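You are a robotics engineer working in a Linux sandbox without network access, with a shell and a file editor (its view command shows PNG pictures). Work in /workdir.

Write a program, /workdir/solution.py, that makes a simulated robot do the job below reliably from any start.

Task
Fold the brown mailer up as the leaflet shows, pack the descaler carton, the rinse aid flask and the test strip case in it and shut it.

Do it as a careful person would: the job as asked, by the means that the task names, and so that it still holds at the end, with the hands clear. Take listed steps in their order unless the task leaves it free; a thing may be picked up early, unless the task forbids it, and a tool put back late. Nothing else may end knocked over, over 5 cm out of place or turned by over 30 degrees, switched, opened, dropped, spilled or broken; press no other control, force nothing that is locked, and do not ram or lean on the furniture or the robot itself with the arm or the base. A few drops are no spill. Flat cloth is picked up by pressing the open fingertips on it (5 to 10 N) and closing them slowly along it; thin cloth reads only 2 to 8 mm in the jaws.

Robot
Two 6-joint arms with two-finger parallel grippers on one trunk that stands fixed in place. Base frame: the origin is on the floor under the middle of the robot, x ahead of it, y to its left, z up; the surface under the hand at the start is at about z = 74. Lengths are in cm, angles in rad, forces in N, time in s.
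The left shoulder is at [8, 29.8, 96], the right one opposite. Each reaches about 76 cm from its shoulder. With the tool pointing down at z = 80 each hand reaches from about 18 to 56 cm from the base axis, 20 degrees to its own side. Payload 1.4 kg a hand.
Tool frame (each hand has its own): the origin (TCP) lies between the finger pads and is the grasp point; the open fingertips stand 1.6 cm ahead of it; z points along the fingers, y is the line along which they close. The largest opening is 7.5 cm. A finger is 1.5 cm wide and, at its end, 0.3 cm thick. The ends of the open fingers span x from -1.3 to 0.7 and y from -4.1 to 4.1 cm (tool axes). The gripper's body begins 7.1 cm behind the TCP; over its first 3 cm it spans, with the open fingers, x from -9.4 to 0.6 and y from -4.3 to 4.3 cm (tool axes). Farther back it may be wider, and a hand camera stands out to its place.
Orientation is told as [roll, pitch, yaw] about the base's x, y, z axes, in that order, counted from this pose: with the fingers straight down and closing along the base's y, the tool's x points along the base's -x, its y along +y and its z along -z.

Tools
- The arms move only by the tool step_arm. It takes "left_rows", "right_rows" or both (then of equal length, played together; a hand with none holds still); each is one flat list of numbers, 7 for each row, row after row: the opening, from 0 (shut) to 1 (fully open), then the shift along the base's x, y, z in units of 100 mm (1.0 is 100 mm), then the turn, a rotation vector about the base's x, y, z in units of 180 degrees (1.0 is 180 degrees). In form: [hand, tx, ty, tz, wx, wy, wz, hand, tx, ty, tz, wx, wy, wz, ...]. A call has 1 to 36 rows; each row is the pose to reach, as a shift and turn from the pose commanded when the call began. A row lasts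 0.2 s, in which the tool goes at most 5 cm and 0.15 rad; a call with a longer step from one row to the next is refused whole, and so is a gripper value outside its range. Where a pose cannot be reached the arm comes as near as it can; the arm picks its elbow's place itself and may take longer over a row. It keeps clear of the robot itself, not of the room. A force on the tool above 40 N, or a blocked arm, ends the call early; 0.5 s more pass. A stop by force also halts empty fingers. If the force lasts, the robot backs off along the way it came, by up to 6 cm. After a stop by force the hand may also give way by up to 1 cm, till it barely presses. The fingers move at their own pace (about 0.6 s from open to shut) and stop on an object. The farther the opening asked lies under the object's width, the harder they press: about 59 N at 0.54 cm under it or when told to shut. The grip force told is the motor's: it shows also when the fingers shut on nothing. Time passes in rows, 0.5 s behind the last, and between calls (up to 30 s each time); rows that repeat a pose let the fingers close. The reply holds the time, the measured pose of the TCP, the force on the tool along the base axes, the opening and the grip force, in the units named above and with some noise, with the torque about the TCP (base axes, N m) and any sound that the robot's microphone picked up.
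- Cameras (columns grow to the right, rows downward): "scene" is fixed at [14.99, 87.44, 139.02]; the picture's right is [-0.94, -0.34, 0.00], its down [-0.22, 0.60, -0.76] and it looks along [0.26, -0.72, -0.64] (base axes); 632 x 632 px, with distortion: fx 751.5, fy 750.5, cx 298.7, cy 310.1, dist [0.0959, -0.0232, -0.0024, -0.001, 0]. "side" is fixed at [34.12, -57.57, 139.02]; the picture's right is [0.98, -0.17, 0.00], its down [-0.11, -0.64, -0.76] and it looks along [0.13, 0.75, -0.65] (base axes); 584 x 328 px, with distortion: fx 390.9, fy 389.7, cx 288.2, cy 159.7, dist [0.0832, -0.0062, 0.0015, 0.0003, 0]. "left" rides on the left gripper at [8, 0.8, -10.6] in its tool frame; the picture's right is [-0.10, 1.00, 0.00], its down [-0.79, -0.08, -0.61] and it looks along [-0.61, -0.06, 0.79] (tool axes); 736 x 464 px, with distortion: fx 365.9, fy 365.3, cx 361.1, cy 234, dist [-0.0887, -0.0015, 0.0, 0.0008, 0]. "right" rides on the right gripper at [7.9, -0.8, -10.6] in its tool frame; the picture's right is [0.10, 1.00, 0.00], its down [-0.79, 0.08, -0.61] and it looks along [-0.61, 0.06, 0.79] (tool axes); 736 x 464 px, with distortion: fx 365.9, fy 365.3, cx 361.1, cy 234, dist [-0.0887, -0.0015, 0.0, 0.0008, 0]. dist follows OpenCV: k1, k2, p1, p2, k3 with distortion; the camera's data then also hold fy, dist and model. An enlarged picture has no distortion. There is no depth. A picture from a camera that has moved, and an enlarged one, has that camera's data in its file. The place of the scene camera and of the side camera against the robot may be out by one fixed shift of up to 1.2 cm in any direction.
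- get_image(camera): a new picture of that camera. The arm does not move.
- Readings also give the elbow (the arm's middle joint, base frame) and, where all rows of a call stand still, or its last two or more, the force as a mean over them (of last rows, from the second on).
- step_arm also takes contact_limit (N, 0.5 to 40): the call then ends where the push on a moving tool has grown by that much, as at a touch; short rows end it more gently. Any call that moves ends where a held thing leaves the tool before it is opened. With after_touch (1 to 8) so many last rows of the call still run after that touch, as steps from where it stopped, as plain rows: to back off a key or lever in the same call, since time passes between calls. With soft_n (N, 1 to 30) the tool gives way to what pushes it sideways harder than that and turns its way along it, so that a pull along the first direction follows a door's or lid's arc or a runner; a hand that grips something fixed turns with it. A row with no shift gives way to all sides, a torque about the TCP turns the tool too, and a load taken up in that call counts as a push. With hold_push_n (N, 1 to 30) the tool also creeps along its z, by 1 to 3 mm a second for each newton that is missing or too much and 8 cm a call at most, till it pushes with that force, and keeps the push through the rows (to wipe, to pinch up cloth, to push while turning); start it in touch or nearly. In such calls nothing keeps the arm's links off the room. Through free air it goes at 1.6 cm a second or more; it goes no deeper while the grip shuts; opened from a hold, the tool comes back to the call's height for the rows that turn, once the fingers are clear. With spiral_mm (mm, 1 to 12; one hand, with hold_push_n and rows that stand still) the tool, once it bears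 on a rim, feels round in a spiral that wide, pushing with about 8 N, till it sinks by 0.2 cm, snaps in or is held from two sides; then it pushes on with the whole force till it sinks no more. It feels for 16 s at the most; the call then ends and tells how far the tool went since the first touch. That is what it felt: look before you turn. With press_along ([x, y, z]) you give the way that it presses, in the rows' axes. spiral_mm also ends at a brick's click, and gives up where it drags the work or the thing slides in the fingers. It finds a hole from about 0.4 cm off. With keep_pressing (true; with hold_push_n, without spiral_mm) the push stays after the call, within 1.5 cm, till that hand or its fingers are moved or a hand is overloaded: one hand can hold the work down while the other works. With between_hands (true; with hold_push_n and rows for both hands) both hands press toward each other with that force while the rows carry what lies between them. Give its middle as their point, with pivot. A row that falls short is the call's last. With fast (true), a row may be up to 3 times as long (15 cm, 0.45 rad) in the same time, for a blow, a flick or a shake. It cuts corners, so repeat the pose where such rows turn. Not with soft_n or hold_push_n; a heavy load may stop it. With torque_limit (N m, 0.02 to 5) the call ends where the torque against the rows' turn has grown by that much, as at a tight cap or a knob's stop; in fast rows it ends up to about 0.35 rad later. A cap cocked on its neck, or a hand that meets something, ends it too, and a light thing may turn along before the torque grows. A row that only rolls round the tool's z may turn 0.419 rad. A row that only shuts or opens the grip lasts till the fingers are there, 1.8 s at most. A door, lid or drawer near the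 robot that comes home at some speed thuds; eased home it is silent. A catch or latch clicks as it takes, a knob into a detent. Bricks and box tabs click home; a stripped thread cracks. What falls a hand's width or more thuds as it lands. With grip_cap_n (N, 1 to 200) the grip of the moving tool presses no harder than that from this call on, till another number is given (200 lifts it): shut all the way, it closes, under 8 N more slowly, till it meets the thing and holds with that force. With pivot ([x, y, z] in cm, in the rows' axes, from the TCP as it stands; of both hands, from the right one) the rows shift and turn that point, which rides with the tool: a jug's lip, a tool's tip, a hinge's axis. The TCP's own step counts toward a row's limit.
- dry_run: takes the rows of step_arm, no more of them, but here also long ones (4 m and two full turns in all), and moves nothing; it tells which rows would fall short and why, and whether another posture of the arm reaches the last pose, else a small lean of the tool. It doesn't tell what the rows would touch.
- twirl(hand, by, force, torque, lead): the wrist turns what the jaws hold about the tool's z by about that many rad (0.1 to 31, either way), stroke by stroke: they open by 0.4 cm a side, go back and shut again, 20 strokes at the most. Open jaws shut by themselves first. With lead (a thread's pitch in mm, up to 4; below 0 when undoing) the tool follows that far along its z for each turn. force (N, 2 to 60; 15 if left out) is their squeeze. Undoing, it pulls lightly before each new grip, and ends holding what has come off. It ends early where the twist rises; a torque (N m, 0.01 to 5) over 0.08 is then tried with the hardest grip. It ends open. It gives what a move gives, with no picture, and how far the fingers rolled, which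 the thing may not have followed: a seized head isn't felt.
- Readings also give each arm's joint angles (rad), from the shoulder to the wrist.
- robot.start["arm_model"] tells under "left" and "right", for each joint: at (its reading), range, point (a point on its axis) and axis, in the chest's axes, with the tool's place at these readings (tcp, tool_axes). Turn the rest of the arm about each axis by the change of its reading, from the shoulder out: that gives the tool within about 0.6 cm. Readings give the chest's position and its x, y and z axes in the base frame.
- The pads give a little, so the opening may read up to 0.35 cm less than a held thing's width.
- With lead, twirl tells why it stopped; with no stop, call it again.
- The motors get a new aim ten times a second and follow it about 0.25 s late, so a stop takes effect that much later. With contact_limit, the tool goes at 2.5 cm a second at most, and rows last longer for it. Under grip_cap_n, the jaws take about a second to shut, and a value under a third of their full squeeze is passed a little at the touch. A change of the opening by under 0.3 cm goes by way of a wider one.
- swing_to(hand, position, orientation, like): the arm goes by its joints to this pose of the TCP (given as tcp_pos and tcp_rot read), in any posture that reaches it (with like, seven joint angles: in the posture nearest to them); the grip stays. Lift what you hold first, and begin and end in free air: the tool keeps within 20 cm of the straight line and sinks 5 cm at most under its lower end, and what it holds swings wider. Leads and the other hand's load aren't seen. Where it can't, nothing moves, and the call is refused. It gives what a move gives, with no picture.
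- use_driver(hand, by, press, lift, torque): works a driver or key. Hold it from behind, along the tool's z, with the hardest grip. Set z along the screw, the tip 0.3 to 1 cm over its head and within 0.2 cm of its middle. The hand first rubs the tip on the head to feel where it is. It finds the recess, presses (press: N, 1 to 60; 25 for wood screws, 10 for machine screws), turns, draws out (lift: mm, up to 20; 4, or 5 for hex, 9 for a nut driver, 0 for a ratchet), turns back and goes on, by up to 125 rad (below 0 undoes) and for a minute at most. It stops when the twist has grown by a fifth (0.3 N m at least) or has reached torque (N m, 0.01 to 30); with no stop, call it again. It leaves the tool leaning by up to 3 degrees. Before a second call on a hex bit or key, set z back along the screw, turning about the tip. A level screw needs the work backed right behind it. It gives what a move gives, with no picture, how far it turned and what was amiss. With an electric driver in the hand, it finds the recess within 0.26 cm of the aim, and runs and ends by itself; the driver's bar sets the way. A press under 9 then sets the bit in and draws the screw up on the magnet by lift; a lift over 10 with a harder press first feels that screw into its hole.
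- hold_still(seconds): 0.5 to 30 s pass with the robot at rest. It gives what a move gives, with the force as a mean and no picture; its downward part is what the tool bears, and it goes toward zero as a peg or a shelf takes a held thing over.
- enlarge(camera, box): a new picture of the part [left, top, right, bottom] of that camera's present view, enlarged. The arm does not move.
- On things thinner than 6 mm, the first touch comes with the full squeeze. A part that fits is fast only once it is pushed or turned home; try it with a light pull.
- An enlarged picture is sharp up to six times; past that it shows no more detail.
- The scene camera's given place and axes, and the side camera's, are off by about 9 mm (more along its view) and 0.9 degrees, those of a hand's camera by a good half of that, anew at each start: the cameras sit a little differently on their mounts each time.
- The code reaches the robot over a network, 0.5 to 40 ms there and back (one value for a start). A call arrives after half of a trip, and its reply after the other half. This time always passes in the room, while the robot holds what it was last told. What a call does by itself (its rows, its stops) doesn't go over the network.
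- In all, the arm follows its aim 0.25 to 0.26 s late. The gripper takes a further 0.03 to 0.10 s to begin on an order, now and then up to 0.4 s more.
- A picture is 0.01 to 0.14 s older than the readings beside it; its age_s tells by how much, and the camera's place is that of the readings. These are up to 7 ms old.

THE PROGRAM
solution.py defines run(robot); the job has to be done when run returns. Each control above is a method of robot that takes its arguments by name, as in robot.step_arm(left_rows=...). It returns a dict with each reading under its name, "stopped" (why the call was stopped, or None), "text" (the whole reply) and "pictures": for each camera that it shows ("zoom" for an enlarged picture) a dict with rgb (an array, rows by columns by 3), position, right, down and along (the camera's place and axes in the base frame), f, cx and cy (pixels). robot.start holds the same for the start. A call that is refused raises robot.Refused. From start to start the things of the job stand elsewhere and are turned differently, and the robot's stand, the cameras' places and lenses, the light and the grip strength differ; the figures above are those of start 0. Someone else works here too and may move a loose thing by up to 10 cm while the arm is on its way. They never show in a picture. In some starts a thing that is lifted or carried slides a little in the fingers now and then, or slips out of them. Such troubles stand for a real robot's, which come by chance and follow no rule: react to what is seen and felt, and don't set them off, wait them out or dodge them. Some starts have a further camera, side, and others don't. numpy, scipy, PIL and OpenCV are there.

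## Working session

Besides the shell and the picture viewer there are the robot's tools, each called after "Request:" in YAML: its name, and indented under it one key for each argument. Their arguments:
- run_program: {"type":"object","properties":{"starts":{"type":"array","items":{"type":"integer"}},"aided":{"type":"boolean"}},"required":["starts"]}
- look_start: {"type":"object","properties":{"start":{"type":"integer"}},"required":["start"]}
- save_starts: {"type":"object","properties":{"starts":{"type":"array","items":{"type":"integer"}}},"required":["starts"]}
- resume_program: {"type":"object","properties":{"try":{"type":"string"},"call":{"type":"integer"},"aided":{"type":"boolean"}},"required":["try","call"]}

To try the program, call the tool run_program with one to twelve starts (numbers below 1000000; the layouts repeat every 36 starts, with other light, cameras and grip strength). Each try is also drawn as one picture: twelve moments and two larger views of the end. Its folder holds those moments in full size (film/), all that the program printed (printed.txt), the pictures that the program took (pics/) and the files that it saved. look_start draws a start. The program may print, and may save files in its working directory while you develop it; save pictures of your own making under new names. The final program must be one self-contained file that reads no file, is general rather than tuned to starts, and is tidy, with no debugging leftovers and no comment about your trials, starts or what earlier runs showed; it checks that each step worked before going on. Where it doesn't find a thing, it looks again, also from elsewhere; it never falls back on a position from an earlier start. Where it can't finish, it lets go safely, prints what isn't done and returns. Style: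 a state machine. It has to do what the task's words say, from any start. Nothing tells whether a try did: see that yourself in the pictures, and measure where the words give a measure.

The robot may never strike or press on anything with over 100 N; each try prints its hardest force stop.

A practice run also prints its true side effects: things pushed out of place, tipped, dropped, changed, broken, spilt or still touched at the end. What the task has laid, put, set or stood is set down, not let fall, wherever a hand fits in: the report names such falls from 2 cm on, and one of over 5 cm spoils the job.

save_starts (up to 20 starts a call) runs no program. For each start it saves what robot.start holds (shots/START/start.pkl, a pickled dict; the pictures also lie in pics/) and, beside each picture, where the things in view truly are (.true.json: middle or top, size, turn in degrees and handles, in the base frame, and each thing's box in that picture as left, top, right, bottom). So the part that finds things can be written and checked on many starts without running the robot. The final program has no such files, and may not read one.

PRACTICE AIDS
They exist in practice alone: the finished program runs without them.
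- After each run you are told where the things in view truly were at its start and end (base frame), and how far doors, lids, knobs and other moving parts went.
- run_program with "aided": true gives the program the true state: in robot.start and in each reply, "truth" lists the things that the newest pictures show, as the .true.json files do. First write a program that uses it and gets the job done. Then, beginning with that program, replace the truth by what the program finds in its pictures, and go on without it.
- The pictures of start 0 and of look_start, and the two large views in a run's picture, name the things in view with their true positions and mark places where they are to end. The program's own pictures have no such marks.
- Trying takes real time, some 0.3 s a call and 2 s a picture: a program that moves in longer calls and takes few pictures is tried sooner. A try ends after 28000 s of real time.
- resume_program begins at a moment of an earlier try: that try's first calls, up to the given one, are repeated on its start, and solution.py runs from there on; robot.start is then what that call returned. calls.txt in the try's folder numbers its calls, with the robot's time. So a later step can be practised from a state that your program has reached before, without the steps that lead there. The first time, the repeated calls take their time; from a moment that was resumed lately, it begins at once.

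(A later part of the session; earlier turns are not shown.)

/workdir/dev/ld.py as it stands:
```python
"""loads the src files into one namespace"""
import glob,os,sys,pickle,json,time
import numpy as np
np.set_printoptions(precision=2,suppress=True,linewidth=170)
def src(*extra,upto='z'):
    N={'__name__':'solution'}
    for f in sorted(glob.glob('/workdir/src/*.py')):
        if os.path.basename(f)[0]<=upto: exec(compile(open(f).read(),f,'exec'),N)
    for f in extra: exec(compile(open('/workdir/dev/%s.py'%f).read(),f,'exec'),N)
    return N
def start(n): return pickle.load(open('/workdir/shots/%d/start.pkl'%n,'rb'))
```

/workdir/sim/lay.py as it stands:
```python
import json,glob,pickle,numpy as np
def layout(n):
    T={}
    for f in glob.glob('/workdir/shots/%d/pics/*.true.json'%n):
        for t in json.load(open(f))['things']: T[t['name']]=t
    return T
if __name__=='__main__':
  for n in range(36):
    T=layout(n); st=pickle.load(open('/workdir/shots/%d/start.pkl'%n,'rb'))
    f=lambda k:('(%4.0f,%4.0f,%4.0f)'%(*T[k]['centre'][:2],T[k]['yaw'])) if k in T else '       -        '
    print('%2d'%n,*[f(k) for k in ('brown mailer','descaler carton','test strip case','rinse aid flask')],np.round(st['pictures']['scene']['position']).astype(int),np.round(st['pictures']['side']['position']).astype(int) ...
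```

Request:
run_program:
  starts: [1,3,7]
  aided: true

```text
start 1: the program ran to its end; ended at 831 s after 530 calls; force stops 2, the hardest at 41 N; side effects: none; picture: runs/073_start1/film.png
truly, at the start (base frame, cm): brown mailer middle [30.0, -0.6, 74.1], turned -74.0 degrees; descaler carton middle [26.3, -23.9, 74.9], turned -179.0 degrees; brown mailer inside top [30.3, -0.5, 74.3], turned -74.0 degrees; rinse aid flask middle [34.7, 37.6, 75.0], turned 48.0 degrees; test strip case middle [48.7, -32.1, 74.8], turned -3.0 degrees; brown mailer left back ear middle [35.0, 13.3, 74.1], turned to 0.0 degrees (shut 90.0, open 0.0); brown mailer right inner wall middle [35.8, -20.6, 74.1], turned to 0.0 degrees (shut 90.0, open 0.0); brown mailer left outer wall middle [26.2, 12.2, 74.1], turned to -0.0 degrees (shut 90.0, open 0.0); brown mailer right wall top middle [34.7, -17.0, 74.1], turned to 0.0 degrees (shut 90.0, open 0.0); brown mailer left wall top middle [25.2, 15.8, 74.1], turned to 0.0 degrees (shut 90.0, open 0.0); brown mailer back wall middle [38.5, 1.9, 74.1], turned to -0.0 degrees (shut 90.0, open 0.0); brown mailer right outer wall middle [33.7, -13.4, 74.1], turned to -0.0 degrees (shut 90.0, open 0.0); brown mailer left inner wall middle [24.2, 19.4, 74.1], turned to 0.0 degrees (shut 90.0, open 0.0); brown mailer left lid wing middle [43.6, 15.1, 74.1], turned to 0.0 degrees (shut 90.0, open 0.0); brown mailer left front ear middle [18.3, 8.4, 74.1], turned to -0.0 degrees (shut 90.0, open 0.0); brown mailer right back ear middle [41.6, -9.6, 74.1], turned to 0.0 degrees (shut 90.0, open 0.0)
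truly, at the end (base frame, cm): brown mailer middle [38.3, 1.4, 74.1], turned -87.0 degrees; descaler carton middle [26.7, -29.6, 74.9], turned -117.0 degrees; brown mailer inside top [38.7, 1.4, 74.3], turned -87.0 degrees; rinse aid flask middle [34.7, 37.6, 75.0], turned 48.0 degrees; test strip case middle [48.7, -32.1, 74.8], turned -3.0 degrees; brown mailer right wall top middle [38.9, -12.5, 80.1], turned to 43.0 degrees (shut 90.0, open 0.0); brown mailer right inner wall middle [38.7, -9.2, 81.3], turned to 67.2 degrees (shut 90.0, open 0.0); brown mailer left front ear middle [33.9, 10.7, 78.0], turned to 89.8 degrees (shut 90.0, open 0.0); brown mailer right front ear middle [34.8, -8.4, 78.0], turned to 87.0 degrees (shut 90.0, open 0.0); brown mailer left inner wall middle [37.4, 22.2, 74.2], turned to 0.5 degrees (shut 90.0, open 0.0); brown mailer right outer wall middle [38.8, -10.5, 76.9], turned to 53.6 degrees (shut 90.0, open 0.0); brown mailer left wall top middle [37.5, 18.5, 74.2], turned to -0.5 degrees (shut 90.0, open 0.0); brown mailer left back ear middle [41.8, 11.6, 77.9], turned to 77.1 degrees (shut 90.0, open 0.0); brown mailer left outer wall middle [37.7, 14.7, 74.2], turned to 0.1 degrees (shut 90.0, open 0.0); brown mailer right back ear middle [42.6, -8.0, 77.9], turned to 88.6 degrees (shut 90.0, open 0.0); brown mailer left lid wing middle [50.3, 10.6, 83.1], turned to 90.3 degrees (shut 90.0, open 0.0)
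truly, parts that move: brown mailer left back ear turns from 90 (shut) to 0 (open) degrees: 0 at the start, -19.9 to 149.9 on the way, 77.1 at the end; brown mailer right inner wall turns from 90 (shut) to 0 (open) degrees: 0 at the start, 0 to 124.1 on the way, 67.2 at the end; brown mailer left outer wall turns from 90 (shut) to 0 (open) degrees: -0 at the start, -3.6 to 1.7 on the way, 0.1 at the end; brown mailer right wall top turns from 90 (shut) to 0 (open) degrees: 0 at the start, -0.8 to 77.3 on the way, 43 at the end; brown mailer left wall top turns from 90 (shut) to 0 (open) degrees: 0 at the start, -0.7 to 1.1 on the way, -0.5 at the end; brown mailer back wall turns from 90 (shut) to 0 (open) degrees: -0 at the start, -0.1 to 143.8 on the way, 75.8 at the end; brown mailer right outer wall turns from 90 (shut) to 0 (open) degrees: -0 at the start, -1.4 to 96.9 on the way, 53.6 at the end; brown mailer left inner wall turns from 90 (shut) to 0 (open) degrees: 0 at the start, 0 to 1.6 on the way, 0.5 at the end
fold front: an arm was stopped
roll right: an arm was stopped
roll right: the right inner wall does not go down
roll right: the right inner wall does not go down
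roll right: the right inner wall does not go down
Not done: the step "roll right" keeps failing. Not packed: test strip case, descaler carton, rinse aid flask. The mailer is not shut.
surve@0 shift.dc@57 pry.lw@84 fold.lw@109 carry@153 pry.rw@175 fold.rw@194 crank@238 carry@286 pry.f@308 fold.f@327 ! carry@371 fold.f@393 twist.r@442 twist.l@517 pry.ri@594 roll.r@614 ! roll.r@673 roll.r@727 ! roll.r@761 ! roll.r@796 ! end t831

start 3: the program ran to its end; ended at 493 s after 294 calls; force stops 3, the hardest at 40 N; side effects: none; picture: runs/073_start3/film.png
truly, at the start (base frame, cm): brown mailer middle [36.5, 4.5, 74.1], turned -19.0 degrees; descaler carton middle [37.1, -23.5, 74.9], turned 20.0 degrees; brown mailer inside top [36.6, 4.9, 74.3], turned -19.0 degrees; rinse aid flask middle [23.1, 27.3, 75.0], turned 118.0 degrees; test strip case middle [50.5, -18.8, 74.8], turned 56.0 degrees; brown mailer left back ear middle [28.0, 16.5, 74.1], turned to 0.0 degrees (shut 90.0, open 0.0); brown mailer front wall middle [33.7, -3.9, 74.1], turned to 0.0 degrees (shut 90.0, open 0.0); brown mailer left outer wall middle [23.9, 8.7, 74.1], turned to -0.0 degrees (shut 90.0, open 0.0); brown mailer back wall middle [39.3, 12.9, 74.1], turned to -0.0 degrees (shut 90.0, open 0.0); brown mailer left wall top middle [20.3, 9.9, 74.1], turned to -0.0 degrees (shut 90.0, open 0.0); brown mailer left lid wing middle [31.4, 24.7, 74.1], turned to 0.0 degrees (shut 90.0, open 0.0); brown mailer right front ear middle [45.0, -7.5, 74.1], turned to -0.0 degrees (shut 90.0, open 0.0); brown mailer left front ear middle [22.5, 0.0, 74.1], turned to -0.0 degrees (shut 90.0, open 0.0); brown mailer lid middle [42.1, 21.2, 74.1], turned to -0.0 degrees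 (shut 90.0, open 0.0); brown mailer left inner wall middle [16.8, 11.1, 74.1], turned to -0.0 degrees (shut 90.0, open 0.0); brown mailer right back ear middle [50.6, 9.0, 74.1], turned to 0.0 degrees (shut 90.0, open 0.0)
truly, at the end (base frame, cm): brown mailer middle [37.3, 8.2, 74.1], turned 1.0 degrees; descaler carton middle [52.3, -28.1, 74.9], turned 90.0 degrees; brown mailer inside top [37.3, 8.6, 74.3], turned 1.0 degrees; rinse aid flask middle [24.2, 33.2, 75.0], turned -179.0 degrees; test strip case middle [57.3, 31.9, 74.8], turned -2.0 degrees; brown mailer left lid wing middle [25.8, 25.6, 74.2], turned to 0.0 degrees (shut 90.0, open 0.0); brown mailer lid middle [37.1, 25.8, 74.2], turned to 0.1 degrees (shut 90.0, open 0.0); brown mailer left back ear middle [25.3, 16.8, 74.2], turned to 0.1 degrees (shut 90.0, open 0.0); brown mailer back wall middle [37.2, 17.1, 74.2], turned to 0.0 degrees (shut 90.0, open 0.0); brown mailer tuck flap middle [37.0, 34.1, 74.2], turned to -0.2 degrees (shut 90.0, open 0.0); brown mailer left outer wall middle [24.0, 8.0, 74.2], turned to 0.0 degrees (shut 90.0, open 0.0); brown mailer right lid wing middle [48.3, 25.9, 74.2], turned to 0.0 degrees (shut 90.0, open 0.0); brown mailer left wall top middle [20.3, 8.0, 74.2], turned to -0.0 degrees (shut 90.0, open 0.0); brown mailer right back ear middle [49.1, 17.1, 74.2], turned to 0.1 degrees (shut 90.0, open 0.0); brown mailer left front ear middle [25.6, 1.0, 77.0], turned to 0.0 degrees (shut 90.0, open 0.0); brown mailer front wall middle [37.4, 1.1, 77.1], turned to 60.6 degrees (shut 90.0, open 0.0)
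truly, parts that move: brown mailer left back ear turns from 90 (shut) to 0 (open) degrees: 0 at the start, 0 to 0.1 on the way, 0.1 at the end; brown mailer front wall turns from 90 (shut) to 0 (open) degrees: 0 at the start, 0 to 106.5 on the way, 60.6 at the end; brown mailer left outer wall turns from 90 (shut) to 0 (open) degrees: -0 at the start, -0 to 0.1 on the way, 0 at the end; brown mailer back wall turns from 90 (shut) to 0 (open) degrees: -0 at the start, -0.1 to -0 on the way, 0 at the end; brown mailer left wall top turns from 90 (shut) to 0 (open) degrees: -0 at the start, -0 to -0 on the way, -0 at the end; brown mailer left lid wing turns from 90 (shut) to 0 (open) degrees: 0 at the start, 0 to 0 on the way, 0 at the end; brown mailer right front ear turns from 90 (shut) to 0 (open) degrees: -0 at the start, -0 to 0.1 on the way, 0 at the end; brown mailer left front ear turns from 90 (shut) to 0 (open) degrees: -0 at the start, -0 to -0 on the way, 0 at the end
shift test strip case: the test strip case is not in the jaws
shift test strip case: an arm was stopped
shift test strip case: the test strip case lies elsewhere now
fold front: an arm was stopped
fold front: an arm was stopped
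Not done: the step "fold front" keeps failing. Not packed: test strip case, descaler carton, rinse aid flask. The mailer is not shut.
surve@0 shift.tsc@56 ! shift.dc@74 shift.raf@98 shift.tsc@122 ! shift.tsc@151 ! shift.tsc@165 shift.tsc@199 pry.f@217 fold.f@241 fold.f@295 ! fold.f@340 ! fold.f@386 fold.f@443 end t493

start 7: the program ran to its end; ended at 898 s after 578 calls; force stops 0; side effects: none; picture: runs/073_start7/film.png
truly, at the start (base frame, cm): brown mailer middle [36.3, 6.9, 74.1], turned -83.0 degrees; descaler carton middle [30.7, -24.2, 74.9], turned -39.0 degrees; brown mailer inside top [36.7, 7.0, 74.3], turned -83.0 degrees; rinse aid flask middle [34.3, 41.3, 75.0], turned -22.0 degrees; test strip case middle [52.2, -18.2, 74.8], turned 65.0 degrees; brown mailer right front ear middle [29.1, -6.0, 74.1], turned to -0.0 degrees (shut 90.0, open 0.0); brown mailer right wall top middle [38.4, -10.0, 74.1], turned to 0.0 degrees (shut 90.0, open 0.0); brown mailer right outer wall middle [37.9, -6.3, 74.1], turned to -0.0 degrees (shut 90.0, open 0.0); brown mailer right inner wall middle [38.9, -13.7, 74.1], turned to 0.0 degrees (shut 90.0, open 0.0); brown mailer left front ear middle [26.2, 17.6, 74.1], turned to -0.0 degrees (shut 90.0, open 0.0); brown mailer left outer wall middle [34.6, 20.1, 74.1], turned to -0.0 degrees (shut 90.0, open 0.0); brown mailer front wall middle [27.5, 5.8, 74.1], turned to 0.0 degrees (shut 90.0, open 0.0); brown mailer left wall top middle [34.1, 23.9, 74.1], turned to 0.0 degrees (shut 90.0, open 0.0); brown mailer right back ear middle [46.4, -3.8, 74.1], turned to 0.0 degrees (shut 90.0, open 0.0); brown mailer left inner wall middle [33.7, 27.6, 74.1], turned to 0.0 degrees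 (shut 90.0, open 0.0); brown mailer left back ear middle [43.4, 19.8, 74.1], turned to 0.0 degrees (shut 90.0, open 0.0)
truly, at the end (base frame, cm): brown mailer middle [37.8, 7.4, 74.1], turned -7.0 degrees; descaler carton middle [37.8, 9.1, 76.8], turned 168.0 degrees; brown mailer inside top [37.8, 7.8, 74.3], turned -7.0 degrees; rinse aid flask middle [39.4, 10.0, 78.7], turned -6.0 degrees; test strip case middle [38.0, 9.0, 75.1], turned 169.0 degrees; brown mailer left wall top middle [28.4, 8.6, 81.1], turned to 81.3 degrees (shut 90.0, open 0.0); brown mailer left back ear middle [28.7, 11.6, 77.4], turned to 89.5 degrees (shut 90.0, open 0.0); brown mailer lid middle [37.8, 7.5, 80.8], turned to 92.1 degrees (shut 90.0, open 0.0); brown mailer back wall middle [38.5, 12.8, 77.6], turned to 90.5 degrees (shut 90.0, open 0.0); brown mailer left lid wing middle [29.7, 8.7, 78.3], turned to 101.4 degrees (shut 90.0, open 0.0); brown mailer left inner wall middle [28.7, 8.6, 77.8], turned to 98.1 degrees (shut 90.0, open 0.0); brown mailer left outer wall middle [28.0, 8.7, 77.6], turned to 89.7 degrees (shut 90.0, open 0.0); brown mailer left front ear middle [27.9, 5.3, 77.7], turned to 89.5 degrees (shut 90.0, open 0.0); brown mailer right wall top middle [47.2, 6.2, 81.1], turned to 77.7 degrees (shut 90.0, open 0.0); brown mailer tuck flap middle [37.2, 2.4, 77.5], turned to 87.4 degrees (shut 90.0, open 0.0); brown mailer right lid wing middle [46.2, 6.6, 78.3], turned to 96.2 degrees (shut 90.0, open 0.0)
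truly, parts that move: brown mailer right front ear turns from 90 (shut) to 0 (open) degrees: -0 at the start, -17.2 to 155.4 on the way, 89.6 at the end; brown mailer right wall top turns from 90 (shut) to 0 (open) degrees: 0 at the start, -1 to 82.8 on the way, 77.7 at the end; brown mailer right outer wall turns from 90 (shut) to 0 (open) degrees: -0 at the start, -1.8 to 92.5 on the way, 89.7 at the end; brown mailer right inner wall turns from 90 (shut) to 0 (open) degrees: 0 at the start, -0.1 to 114.2 on the way, 101.5 at the end; brown mailer left front ear turns from 90 (shut) to 0 (open) degrees: -0 at the start, -17.2 to 154.9 on the way, 89.5 at the end; brown mailer left outer wall turns from 90 (shut) to 0 (open) degrees: -0 at the start, -0.1 to 91.7 on the way, 89.7 at the end; brown mailer front wall turns from 90 (shut) to 0 (open) degrees: 0 at the start, 0 to 142.7 on the way, 84.3 at the end; brown mailer left wall top turns from 90 (shut) to 0 (open) degrees: 0 at the start, -1.4 to 92.9 on the way, 81.3 at the end
tuck_in: the lid has slipped out of the pinch
The mailer is packed and shut.
surve@0 shift.tsc@57 shift.dc@83 pry.f@106 fold.f@127 carry@179 pry.rw@198 fold.rw@221 pry.lw@260 fold.lw@283 crank@326 carry@373 twist.r@386 twist.l@460 pry.ri@537 roll.r@557 pry.li@624 roll.l@643 pack.tsc@699 pack.dc@732 pack.raf@760 carry@785 creas@809 tuck_@851 ! end t898
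```

```bash
cd /workdir && grep -n "STATE" runs/073_start7/log.txt | tail -8 && dev/lg 073_start7 535
```

```text
429: 491 t 782 STATE inspect
433: 495 t 785 STATE carry
444: 511 t 807 STATE inspect
448: 515 t 809 STATE crease_tuck
467: 537 t 846 STATE inspect
472: 542 t 851 STATE tuck_in
500: 573 t 892 STATE recover
502: 574 t 894 STATE inspect
535 t 841 crease_tuck:374 l e[0.1 0 0.1] F[3 0 -0] w0.21 | L-70 K68 carton[36.9, 5.3, 76.8] y169 t0
536 t 843 crease_tuck>let_go:375 l e[-0.3 0.1 0.1] F[0 -1 -3] w3.01
537 t 846 crease_tuck>let_go:376 r e[0 0.3 0.8] F[3 2 0] w3.00
537 t 846 STATE inspect
542 t 851 look inspect:18 (37.1 5.2 -11) F84 B83 L-69 K66 lfe86 lbe89 lw103 lo90 lt76 li98 rfe91 rbe84 rw96 ro89 rt81 ri98 cpu 0.4
542 t 851 off (0.04 0.02 0.5) lfe-3 lt-5 rbe-6 rt4 ri-3
542 t 851 STATE tuck_in
546 t 854 look hold>begin:382 (37.0 5.1 -10) F84 B83 L-69 K66 lfe86 lbe89 lw103 lo88 lt76 li98 rfe91 rbe85 rw96 ro87 rt82 ri99 cpu 0.1
546 t 854 off (-0.07 -0.06 1.2) lfe-3 lt-6 rbe-5 rt4 ri-3
547 t 856 hold>begin:382 r e[-0.2 -0.1 -0.2] F[-2 -2 0] w3.03
550 t 859 hold>shut_on:382 r e[-0.1 0.1 0 ] F[2 0 2] w0.87
551 t 860 tuck_in>hold:382 r e[-0.1 0.2 0.1] F[2 0 10] w0.87
555 t 864 look tuck_in>begin:383 (36.7 5.5 -9) F84 B82 L-70 K66 lfe86 lbe89 lw103 lo88 lt76 li98 rfe91 rbe85 rw96 ro87 rt82 ri99 cpu 0.1
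555 t 864 off (-0.28 0.11 3.0) lfe-3 lt-6 rbe-5 ro-3 rt4 ri-3
556 t 866 tuck_in>begin:383 l e[0.4 0.2 0.2] F[2 2 -1] w5.09
558 t 869 tuck_in>follow:386 l e[0.2 0 0 ] F[1 3 0] w5.28 | L-55 K78
559 t 871 tuck_in>follow:386 l e[0.1 -0.2 0 ] F[1 2 0] w5.94 | B91 K85
560 t 872 tuck_in>follow:386 l e[0.2 -0.1 0.4] F[2 4 1] w5.89 | L-44 K105 mailer[36.9, 4.9, 74.1] y-11 t0
561 t 873 tuck_in>follow:386 l e[0.1 0 0.1] F[3 1 2] w5.90 | L-36 K114
562 t 875 tuck_in:387 l e[0 0.1 -0.3] F[0 0 1] w4.26 | L-27
563 t 878 tuck_in>let_go:390 r e[0.1 0 0.8] F[3 2 -0] w2.95
565 t 882 tuck_in>follow:393 l e[-0.3 0.5 -0.9] F[0 1 2] w3.55 | L-10 mailer[36.9, 4.4, 74.1] y-13 t0 case[37.1, 4.8, 75.1] y168 t0 carton[36.8, 4.9, 76.8] y167 t0 flask[
566 t 883 tuck_in>follow:393 l e[-0.2 0.8 -1.2] F[-3 1 4] w3.39 | L6
567 t 885 tuck_in>follow:393 l e[-0.2 0.4 0.1] F[-2 0 6] w3.11 | L56 mailer[37.0, 4.8, 75.9] y-12 t19 case[37.2, 5.4, 76.7] y168 t19 carton[37.1, 6.1, 78.3] y168 t19 flas
568 t 886 tuck_in>follow:393 l e[-0.2 -0.1 0.4] F[-2 1 3] w2.35 | L81 mailer[37.1, 5.1, 76.7] y-12 t28 case[37.4, 6.0, 77.3] y168 t28 carton[37.3, 6.9, 78.8] y167 t28 fla
569 t 887 ** stopped in row 3 (left hand): the held thing left the tool
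572 t 891 tuck_in>follow:393 l e[0.2 -0.8 0.7] F[-2 2 1] w0.96 | K96 mailer[37.9, 8.1, 74.1] y-9 t0 case[38.2, 9.6, 75.1] y167 t0 carton[37.9, 9.8, 76.8] y166 t0 flask[39
573 t 892 tuck_in>follow:393 l e[0 -0.3 0.4] F[-2 4 0] w0.95 | L90 K89 mailer[37.9, 7.8, 74.1] y-7 t0 case[38.1, 9.3, 75.1] y169 t0 carton[37.9, 9.4, 76.8] y168 t0 flask[
573 t 892 SETBACK
573 t 892 STATE recover
574 t 894 recover>back_off:0 l e[-0.4 0.2 0.2] F[0 1 -2] w2.97 | L92 K87 mailer[37.8, 7.4, 74.1] y-7 t0 case[38.0, 9.0, 75.1] y169 t0 carton[37.8, 9.1, 76.8] y168 t0 flas
574 t 894 STATE inspect
578 t 898 look inspect:18 (37.8 8.0 -6) F86 B88 L94 K79 lfe85 lbe87 lw103 lo90 lt76 li98 rfe91 rbe85 rw96 ro90 rt82 ri99 cpu 0.4
578 t 898 off (-0.00 0.21 1.1) K-9 lfe-5 lbe-2 lt-6 rbe-5 rt4 ri-2
578 t 898 END surve@0 shift.tsc@57 shift.dc@83 pry.f@106 fold.f@127 carry@179 pry.rw@198 fold.rw@221 pry.lw@260 fold.lw@283 crank@326 carry@373 twist.r@386 twist.l@460 pr
```

View /workdir/runs/073_start7/film.png

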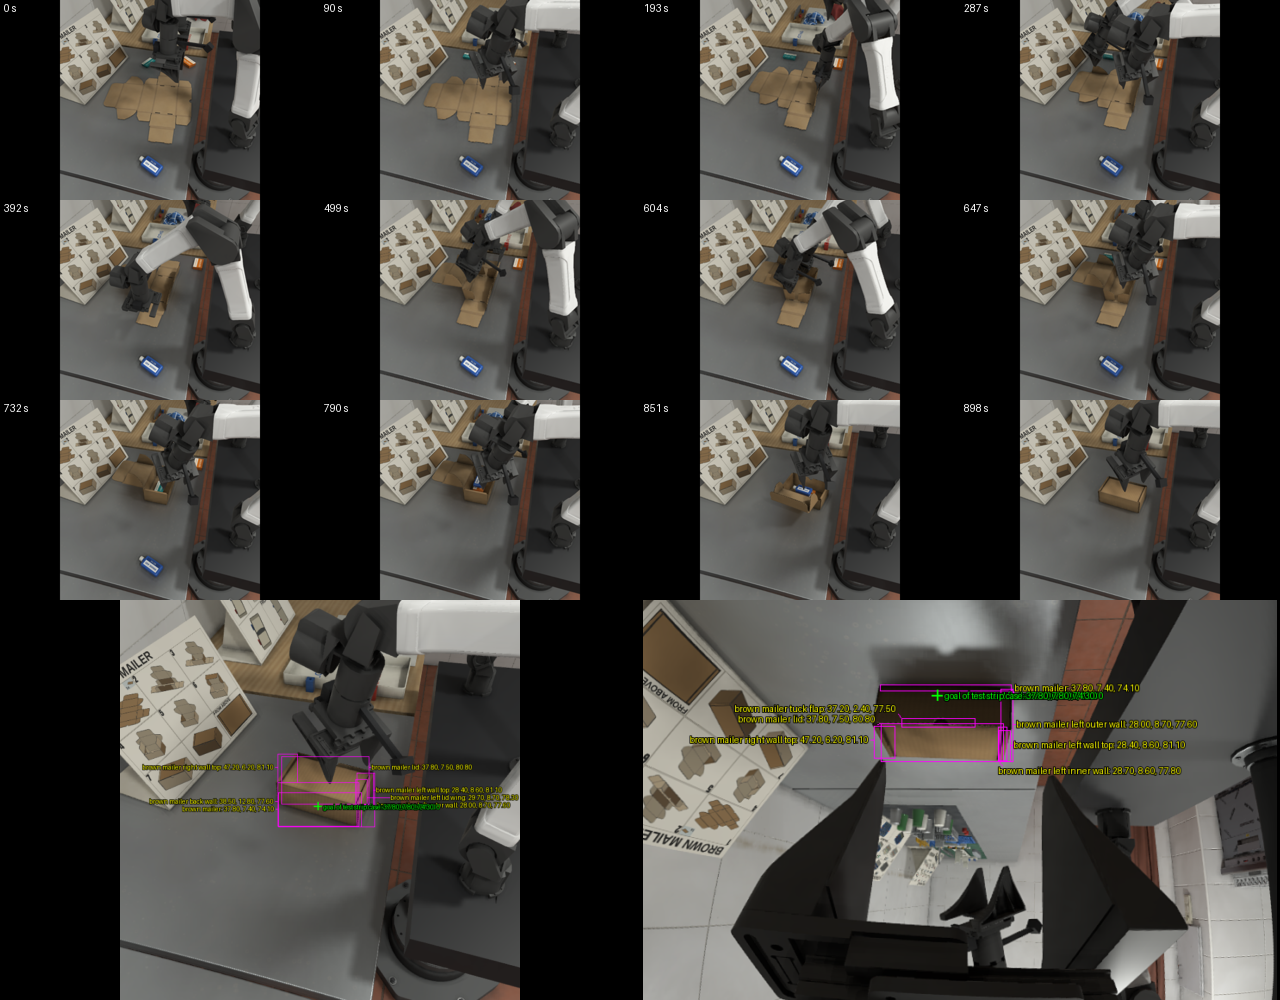

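```bash
cd /workdir && dev/lg 073_start3 30 200 "look\|off (" | head -120
```

```text
33 t 56 item test strip case 51.6 -18.9 56 true [50.5, -18.8, 74.8]
33 t 56 item descaler carton 37.2 -22.7 15 true [37.1, -23.5, 74.9]
33 t 56 item rinse aid flask 22.8 27.1 118 true [23.1, 27.3, 75.0]
33 t 56 offsets [-0.66 -0.43 0.6 1.41 -0.25 -4.78] [0.44 0.63 -0.87 0.84 1.36 2.53] mounts [-0.5 0.21 -0.11 -0.22 -0.08 -0.13] [-1.17 -0.22 1.14 0.29 -0.08 -0.2 ]
33 t 56 mailer (36.3 5.0 -18) items {'test': '51.6 -18.9 56', 'desc': '37.2 -22.7 15', 'rins': '22.8 27.1 118'} flat [31.91 0 74 ]
33 t 56 shift [-0.22 0.47 0 ] yaw 1.4 true items {'test': ([50.5, -18.8, 74.8], 56.0), 'desc': ([37.1, -23.5, 74.9], 20.0), 'rins': ([23.1, 27.3, 75.0], 118.0)}
33 t 56 STATE inspect
36 t 56 STATE shift test strip case
39 t 64 pick>over_item:325 r e[0.1 0.1 0.2] F[0 -1 1] w7.51 | case[60.2, -16.3, 74.8] y54 t0
41 t 65 pick>over_item:325 r e[0 0 -0.1] F[0 1 1] w7.51
42 t 67 shift>pick:325 r e[0 0 0.1] F[-1 0 2] w3.81
43 t 68 shift>pick:325 r e[-0.1 0 0.2] F[-1 -1 -1] w1.03
43 t 68 SETBACK
43 t 68 STATE recover
44 t 69 recover>set_down:998 r e[-0.1 0 -0.2] F[2 0 -0] w0.00
45 t 72 recover>set_down:998 r e[-0.3 -0.1 0.6] F[0 0 -2] w0.99
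45 t 72 STATE inspect
49 t 74 item test strip case 60.8 -16.2 50 true [60.2, -16.3, 74.8]
49 t 74 STATE shift descaler carton
52 t 80 pick>over_item:325 r e[0 0.1 0.1] F[-1 -1 1] w7.50
54 t 82 pick>over_item:325 r e[0.2 0.2 0.1] F[1 0 2] w7.50
57 t 86 shift>pick:325 r e[0 0.1 0 ] F[0 0 2] w4.98
58 t 87 shift>pick:325 r e[-0.2 0 0.4] F[0 -1 -3] w4.93 | carton[37.3, -23.6, 77.6] y19 t1
60 t 91 shift:329 r e[0.1 0.2 0.2] F[0 0 1] w4.93 | carton[52.3, -28.1, 75.1] y90 t0
61 t 92 shift>set_down:331 r e[0.1 0.2 -0.2] F[-3 -1 3] w4.93
62 t 93 shift>set_down:331 r e[0.1 0.2 -0.7] F[-3 -2 3] w4.93
63 t 96 shift>set_down:331 r e[-0.4 0.1 0.7] F[-1 0 -2] w5.86
63 t 96 STATE inspect
67 t 98 STATE shift rinse aid flask
70 t 102 pick>over_item:325 l e[0.1 0 0 ] F[0 0 2] w7.49
72 t 104 pick>over_item:325 l e[0.2 0.1 0 ] F[1 0 1] w7.49
75 t 108 shift>pick:325 l e[0.2 0 0 ] F[0 0 0] w4.58
76 t 109 shift>pick:325 l e[-0.3 0.1 0.3] F[-1 1 -2] w4.57 | flask[23.5, 27.1, 77.8] y118 t1
78 t 113 shift:329 l e[-0.2 0.1 0.1] F[-1 0 0] w4.57 | flask[30.0, 32.2, 75.2] y179 t1
79 t 114 shift>set_down:331 l e[-0.2 0 -0.3] F[0 0 2] w4.57
80 t 115 shift>set_down:331 l e[0 0.1 -0.7] F[1 1 7] w4.57
81 t 118 shift>set_down:331 l e[0 0 0.4] F[0 0 -1] w5.44 | flask[29.7, 32.2, 75.0] y179 t0
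81 t 118 STATE inspect
85 t 122 STATE shift test strip case
88 t 126 pick>over_item:325 r e[-0.3 0 -0.3] F[1 0 2] w7.47
90 t 128 pick>over_item:325 r e[0.6 0.1 0.4] F[-2 -1 2] w7.47
94 t 133 shift>pick:325 r e[0.1 0.2 0.1] F[-1 0 1] w4.58 | case[60.3, -16.1, 74.8] y45 t0
95 t 134 shift>pick:325 r e[0.4 0.4 1.5] F[0 0 -2] w4.57 | case[59.9, -16.2, 76.5] y45 t1
97 t 140 shift:329 r e[0.1 0.1 0.2] F[2 -1 2] w4.57 | case[25.1, -28.6, 74.8] y-67 t0
98 t 141 shift>set_down:331 r e[0.1 0 -0.3] F[0 0 10] w4.56
99 t 141 shift>set_down:331 r e[0 0.1 -0.7] F[-4 2 19] w4.51
100 t 142 ** stopped in row 1 (right hand): the force on the tool passed its limit at 40 N (the readings are from after the stop)
102 t 144 shift>set_down:331 r e[0 0 0] F[-1 0 3] w5.39 | case[24.6, -29.2, 74.8] y-75 t0
102 t 144 SETBACK
102 t 144 STATE recover
102 t 144 STATE inspect
106 t 151 STATE shift test strip case
109 t 160 SETBACK
109 t 160 STATE recover
109 t 160 STATE inspect
113 t 165 STATE shift test strip case
116 t 172 pick>over_item:325 l e[0.1 0.1 0.1] F[1 -1 1] w7.50
118 t 174 pick>over_item:325 l e[0.1 -0.4 -0.8] F[-3 6 5] w7.50
123 t 179 shift>pick:325 l e[0.1 0.7 -0.7] F[-1 2 6] w4.69 | case[24.9, -29.1, 74.8] y-79 t0
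124 t 181 shift>pick:325 l e[0.7 -0.4 1.9] F[0 1 -2] w4.30 | case[24.4, -27.8, 75.2] y-79 t4
126 t 189 shift:329 l e[0.1 0 0.3] F[-1 -2 4] w4.30 | case[54.6, 32.0, 75.1] y-2 t1
127 t 190 shift>set_down:331 l e[0.1 0 -0.1] F[-2 -1 6] w4.30
128 t 191 shift>set_down:331 l e[-0.2 -0.2 -0.6] F[-4 -1 6] w4.30 | case[55.0, 32.0, 75.0] y-2 t2
129 t 194 shift>set_down:331 l e[0 0.2 0.6] F[-1 0 -1] w5.20
129 t 194 STATE inspect
134 t 199 item test strip case 54.5 32.8 -1 true [55.0, 32.0, 75.0]
134 t 199 STATE shift test strip case
137 t 204 pick>over_item:325 l e[0.2 0 0.4] F[-1 0 1] w7.51
139 t 205 pick>over_item:325 l e[0.1 0 0 ] F[-1 0 2] w7.51
140 t 207 shift>pick:325 l e[0.1 -0.1 0.2] F[-2 -1 3] w4.31 | case[54.9, 32.3, 74.8] y-2 t0
141 t 208 shift>pick:325 l e[0.1 -0.1 0.8] F[0 0 -1] w4.30 | case[54.9, 32.3, 77.2] y-2 t1
143 t 211 shift:329 l e[-0.1 0.1 -0.1] F[0 1 1] w4.30 | case[57.1, 31.9, 75.4] y-2 t0
144 t 212 shift>set_down:331 l e[-0.3 0.1 -0.4] F[1 0 1] w4.30 | case[57.3, 31.9, 75.1] y-2 t0
145 t 214 shift>set_down:331 l e[-0.3 0.1 0.7] F[-1 0 -1] w5.20 | case[57.3, 31.9, 74.8] y-2 t0
145 t 214 STATE inspect
149 t 217 STATE pry front
154 t 226 pry>begin:160 l e[0.1 -0.1 -0.1] F[1 -1 2] w7.48
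157 t 230 pry:162 l e[-0.1 0.2 0 ] F[-4 4 21] w7.50
158 t 232 pry:164 l e[-0.2 0.4 -0.1] F[2 -1 21] w6.55 | mailer[36.4, 4.2, 74.2] y-18 t0
159 t 235 pry:165 l e[-0.2 0 0 ] F[1 -3 20] w6.54 | F31
160 t 238 pry>let_go:166 l e[-0.2 0.2 0.4] F[-1 0 -2] w7.48 | F9 mailer[36.5, 4.5, 74.2] y-19 t0
160 t 238 STATE inspect
164 t 241 STATE fold front
169 t 250 hold>begin:171 l e[0.2 -0.1 0.1] F[0 -1 1] w7.48
171 t 254 fold>hold:171 l e[0.2 -0.3 0.2] F[1 0 26] w7.50
176 t 260 fold>begin:172 r e[0.1 0.1 0.1] F[-1 1 2] w0.02
178 t 262 fold:175 r e[-0.2 0 -0.2] F[-2 -8 1] w0.02
179 t 268 fold:176 r e[0.3 3.2 2.9] F[-1 -11 6] w0.02 | F84 mailer[36.7, 5.1, 74.1] y-16 t0
180 t 269 fold:179 r e[0.3 3.1 2.9] F[-1 -14 2] w0.02
181 t 279 wait 10
182 t 283 fold>let_go:181 r e[0 -0.2 0.2] F[2 3 -1] w4.46 | F49
183 t 286 fold>let_go:182 l e[0 -0.2 0.4] F[0 0 -2] w7.53
183 t 286 STATE inspect
188 t 295 STATE fold front
193 t 304 hold>begin:171 l e[0 0 0.1] F[1 0 1] w7.53
194 t 306 fold>hold:171 l e[0.1 -0.2 0.2] F[-2 1 28] w7.43
199 t 312 fold>begin:172 r e[0.2 0.1 0.1] F[0 -2 2] w0.01
```

View /workdir/runs/073_start3/film.png

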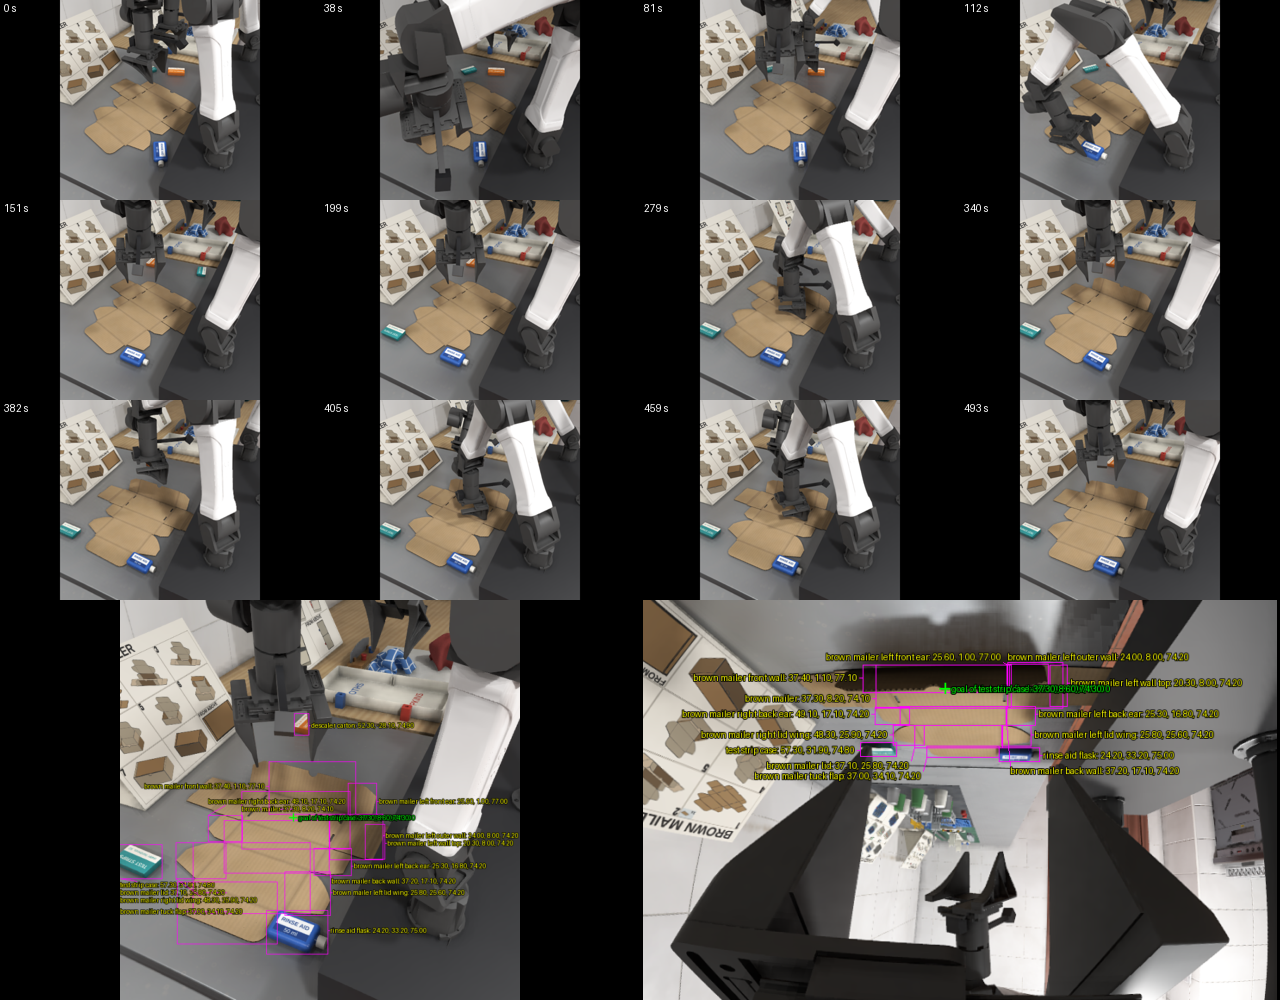

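```bash
cd /workdir && ls runs/073_start3/film/ && dev/lg 073_start3 200 300 "look\|off (" | head -50; cat src/b_kin.py
```

```text
00_0s.png
01_38s.png
02_81s.png
03_112s.png
04_151s.png
05_199s.png
06_279s.png
07_340s.png
08_382s.png
09_405s.png
10_459s.png
11_493s.png
203 t 317 fold:175 r e[0 -0.9 -0.4] F[-3 -3 2] w0.01 | F52
204 t 322 fold:176 r e[-0.2 2.5 -2.3] F[-2 -21 25] w0.01 | F106 mailer[36.8, 5.4, 74.1] y-14 t0
205 t 323 ** stopped in row 2 (right hand): the force on the tool passed its limit at 40 N (the readings are from after the stop)
207 t 324 fold:179 r e[0 0 0] F[0 -1 1] w0.01 | mailer[36.9, 5.6, 74.1] y-13 t0
207 t 324 SETBACK
207 t 324 STATE recover
208 t 328 recover>back_off:0 r e[-0.3 0 0.6] F[0 1 -1] w1.99 | F60 mailer[37.1, 6.5, 74.1] y-9 t0 flask[28.2, 33.0, 75.0] y174 t0
209 t 331 recover>back_off:0 l e[-0.2 -0.2 0.3] F[0 1 -1] w7.49
209 t 331 STATE inspect
214 t 340 STATE fold front
222 t 351 hold>begin:171 l e[0.2 -0.1 0.1] F[0 0 1] w7.49
225 t 355 fold>hold:171 l e[0.4 -0.2 0.2] F[-1 4 26] w7.47
230 t 361 fold>begin:172 r e[0.1 0.1 0.2] F[1 0 1] w0.00
232 t 364 fold:175 r e[-0.4 -1.7 -0.8] F[-3 -2 0] w0.00
233 t 368 fold:176 r e[0 2.9 -2.4] F[-5 -20 23] w0.00 | F104
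234 t 369 ** stopped in row 2 (right hand): the force on the tool passed its limit at 40 N (the readings are from after the stop)
236 t 371 fold:179 r e[-0.1 0 0 ] F[0 -1 2] w0.00 | mailer[37.2, 6.7, 74.1] y-7 t0 flask[27.8, 33.2, 75.0] y173 t0
236 t 371 SETBACK
236 t 371 STATE recover
237 t 374 recover>back_off:0 r e[-0.4 0 0.2] F[-2 -1 -2] w2.01 | F60 mailer[37.3, 7.2, 74.1] y-5 t0 flask[26.7, 33.3, 75.0] y175 t0
238 t 377 recover>back_off:0 l e[-0.2 0 0.4] F[0 0 -1] w7.47
238 t 377 STATE inspect
243 t 386 STATE fold front
248 t 396 hold>begin:171 l e[0.2 0 0 ] F[0 0 1] w7.47
251 t 401 fold>hold:171 l e[0.2 -0.1 0.2] F[0 1 26] w7.47
256 t 407 fold>begin:172 r e[0.2 0 0.1] F[2 0 2] w0.01
261 t 412 fold:175 r e[0.1 -0.7 -0.2] F[-4 -3 1] w0.01 | F66
262 t 416 fold:176 r e[0.4 4.1 3 ] F[-4 -12 7] w0.01 | F85 flask[26.4, 33.3, 75.0] y176 t0
263 t 417 fold:179 r e[0.3 3.8 2.8] F[-4 -18 6] w0.01 | mailer[37.4, 7.4, 74.1] y-4 t0
264 t 428 wait 10 | mailer[37.3, 8.0, 74.1] y0 t0 flask[24.6, 33.2, 75.0] y180 t0
265 t 431 fold>let_go:181 r e[0 0.3 0.7] F[1 1 -2] w4.48 | F60
266 t 434 fold>let_go:182 l e[-0.2 0.1 0.3] F[-1 0 -1] w7.51
266 t 434 STATE inspect
271 t 443 STATE fold front
276 t 452 hold>begin:171 l e[0 0 0] F[2 0 1] w7.51
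277 t 454 fold>hold:171 l e[0.3 -0.4 0.3] F[-1 2 27] w7.47
282 t 460 fold>begin:172 r e[0.1 0.2 0.3] F[0 1 1] w0.00
284 t 463 fold:175 r e[0.3 -0.8 -0.1] F[-4 -4 -0] w0.00 | F68
285 t 467 fold:176 r e[0.7 4.2 2.7] F[0 -8 5] w0.00 | F100 flask[24.5, 33.2, 75.0] y-180 t0
286 t 468 fold:179 r e[0.6 4 2.8] F[5 -15 9] w0.00 | F85
287 t 478 wait 10 | flask[24.2, 33.2, 75.0] y-179 t0
288 t 481 fold>let_go:181 r e[0 0.3 1 ] F[0 0 -2] w4.46 | F61
289 t 485 fold>let_go:182 l e[-0.3 0.1 0.2] F[-1 0 -2] w7.51
289 t 485 STATE inspect
294 t 493 END surve@0 shift.tsc@56 ! shift.dc@74 shift.raf@98 shift.tsc@122 ! shift.tsc@151 ! shift.tsc@165 shift.tsc@199 pry.f@217 fold.f@241 fold.f@295 ! fold.f@340 ! f
# ---------------------------------------------------------------- kinematics

LOWER = vec(-2.58, -1.53, 0.04, -1.535, 0.04, -2.058)
UPPER = vec(3.01, 2.05, 3.05, 1.535, 3.10, 2.058)
UPPER_ARM, FOREARM, WRIST = 26.4, np.hypot(24.5, 6.0), 7.4
ELBOW_SET = np.arctan2(6.0, 24.5)
WRIST_TO_TCP = vec(4.4, 0, 16.63)
STIFFNESS = vec(80, 80, 80, 10, 10, 10)
LARGEST_GIVE = 0.195
FULL_WIDTH = 7.5


def arm_base(hand):
    return vec(6, -30 * SIGN[hand], 96)


def wrist_axes(swing, pitch, tilt):
    return turn(Z, swing / DEG) @ turn(Y, pitch / DEG) @ turn(X, tilt / DEG) @ DOWN


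def joints_for(hand, pose):
    """The six joint angles that give the pose, or None if it is too far away."""
    k = SIGN[hand]
    wrist = pose.place - pose.axes @ WRIST_TO_TCP - arm_base(hand)
    swing = np.arctan2(wrist[1], wrist[0])
    ahead, fingers = vec(np.cos(swing), np.sin(swing), 0), pose.axes[:, 2]
    tilt = np.arcsin(max(-1.0, min(1.0, ahead[0] * fingers[1] - ahead[1] * fingers[0])))
    pitch = np.arctan2(-(fingers @ ahead), -fingers[2])
    out = np.hypot(wrist[0], wrist[1]) - 2 + WRIST * np.sin(pitch)
    up = wrist[2] + WRIST * np.cos(pitch)
    span = np.hypot(out, up)
    spread = (span ** 2 + UPPER_ARM ** 2 - FOREARM ** 2) / (2 * span * UPPER_ARM)
    if abs(spread) > 1:
        return None
    shoulder = np.arctan2(out, up) - np.arccos(spread)
    forearm = np.arctan2(out - UPPER_ARM * np.sin(shoulder), up - UPPER_ARM * np.cos(shoulder))
    elbow = (forearm + ELBOW_SET - shoulder) % (2 * np.pi)
    roll = wrist_axes(swing, pitch, tilt).T @ pose.axes[:, 0]
    return vec(k * swing, shoulder, elbow, pitch + np.pi - shoulder - elbow,
               np.pi / 2 - k * tilt, k * np.arctan2(roll[1], roll[0]))


def arm_points(hand, q):
    """Shoulder, elbow, end of the forearm and wrist, and a function for directions in the arm's plane."""
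    ahead = vec(np.cos(q[0]), SIGN[hand] * np.sin(q[0]), 0)

    def direction(angle):
        return ahead * np.sin(angle) + Z * np.cos(angle)

    shoulder = arm_base(hand) + 2 * ahead
    elbow = shoulder + UPPER_ARM * direction(q[1])
    fore = elbow + FOREARM * direction(q[1] + q[2] - ELBOW_SET)
    return shoulder, elbow, fore, fore + WRIST * direction(q[1] + q[2] + q[3]), direction


def pose_at(hand, q, width=0.0):
    k = SIGN[hand]
    axes = wrist_axes(k * q[0], q[1] + q[2] + q[3] - np.pi, k * (np.pi / 2 - q[4])) @ turn(Z, k * q[5] / DEG)
    return Pose(arm_points(hand, q)[3] + axes @ WRIST_TO_TCP, axes, width)


def joint_torques(hand, q, pose):
    """The joint torques that exert the pose's force and torque."""
    k = SIGN[hand]
    shoulder, elbow, fore, wrist, direction = arm_points(hand, q)
    across = cross(Z, direction(np.pi / 2))
    tilt_axis = -k * direction(q[1] + q[2] + q[3] - np.pi / 2)
    joints = ((arm_base(hand), k * Z), (shoulder, across), (elbow, across), (fore, across),
              (wrist, tilt_axis), (wrist, k * pose.axes[:, 2]))
    return vec(*(axis @ (cross((pose.place - point) / 100, pose.force) + pose.torque) for point, axis in joints))


def joint_room(q):
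    """How far the joints are from their limits, and the arm from being stretched out."""
    if q is None:
        return -9.0
    return min((q - LOWER).min(), (UPPER - q).min(), (q[2] - ELBOW_SET - 0.3) / 2)


FINGER_BALLS = np.array([(-0.2, 0.2, 0.7, 0.9), (-1.2, 0.3, -1.7, 1.8), (-1.4, 0.9, -4.6, 2.2),
                         (-5, 0.7, -5, 1.8), (-8, 0.3, -6, 1.5)])
BODY_BALLS = np.array([(x, y, -8, 2.0) for x in (-1, -7.8) for y in (-2.8, 0, 2.8)]
                      + [(-4.4, y, -8.8, 2.2) for y in (-3.4, 3.4)]
                      + [(-4.4, 0, z, 3.3) for z in (-11.5, -15.5, -19)]
                      + [(1, 0, -13, 1), (4.5, 0, -12.5, 1), (8.5, 0, -11.3, 1.9)])
FINGERS = 2 * len(FINGER_BALLS)
SHOULDERS = np.array([(7, y, 95, 6.5) for y in (-30, 30)])


def balls(hand, pose, q=None):
    """Rows (x, y, z, radius) of balls that fill the fingers, the hand and the arm."""
    q = joints_for(hand, pose) if q is None else q
    finger = FINGER_BALLS + (0, pose.width / 2, 0, 0)
    tool = np.vstack([finger, finger * (1, -1, 1, 1), BODY_BALLS])
    tool[:, :3] = pose.place + tool[:, :3] @ pose.axes.T
    shoulder, elbow, fore, wrist, direction = arm_points(hand, q)
    knee = elbow + 6 * direction(q[1] + q[2] - np.pi / 2)
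    arm = [(*(wrist + 4.5 * direction(q[1] + q[2] + q[3] - np.pi / 2)), 3.8), (*fore, 4.6)]
    arm += [(*(knee + (fore - knee) * part), 4.0) for part in (0.82, 0.65, 0.45, 0.25, 0.05)]
    arm += [(*(shoulder + (elbow - shoulder) * part), 4.6) for part in (1.0, 0.75, 0.5)]
    return np.vstack([tool, arm])


def gap(these, those):
    return (cdist(these[:, :3], those[:, :3]) - these[:, None, 3] - those[None, :, 3]).min()


def platform_room(body):
    """The clearance of a hand and its forearm from the robot's stand, and of the hand from the shoulders and the trunk."""
    low, hand = body[:-3], body[:FINGERS + len(BODY_BALLS)]
    return min((np.hypot(np.maximum(low[:, 0] - 15, 0), np.maximum(low[:, 2] - 89, 0)) - low[:, 3]).min(),
               gap(hand, SHOULDERS), (hand[:, 0] - hand[:, 3]).min() - 2)


def table_room(body):
    return (body[FINGERS:, 2] - body[FINGERS:, 3]).min() - TABLE


def ease(hand, path):
    """How easily the hand follows the path (it can if above 0), and the balls that it sweeps."""
    worst, swept = 1.0, []
    for pose in path:
        q = joints_for(hand, pose)
        worst = min(worst, (joint_room(q) - 0.03) / 0.25)
        if worst < 0:
            return worst - 1, None
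        swept.append(balls(hand, pose, q))
        worst = min(worst, (min(platform_room(swept[-1]), table_room(swept[-1])) - 0.8) / 3)
        if norm(pose.force) > 5:
            give = joint_torques(hand, q, pose) / STIFFNESS
            ordered = np.clip(q + give, LOWER, UPPER)
            order = balls(hand, pose_at(hand, ordered, pose.width), ordered)
            worst = min(worst, (platform_room(order) - 0.5) / 2)
            if norm(pose.force) > 13:
                worst = min(worst, (LARGEST_GIVE - np.abs(give).max()) / 0.04)
    return worst, np.vstack(swept)


def joint_path(hand, start, goal):
    """The poses on the way from one pose to another when all joints move evenly."""
    first, last = joints_for(hand, start), joints_for(hand, goal)
    count = int(max(np.abs(last - first).max() / 0.11, norm(goal.place - start.place) / 3.5)) + 1
    return [pose_at(hand, first + (last - first) * (i + 1) / count, goal.width) for i in range(count)]
```

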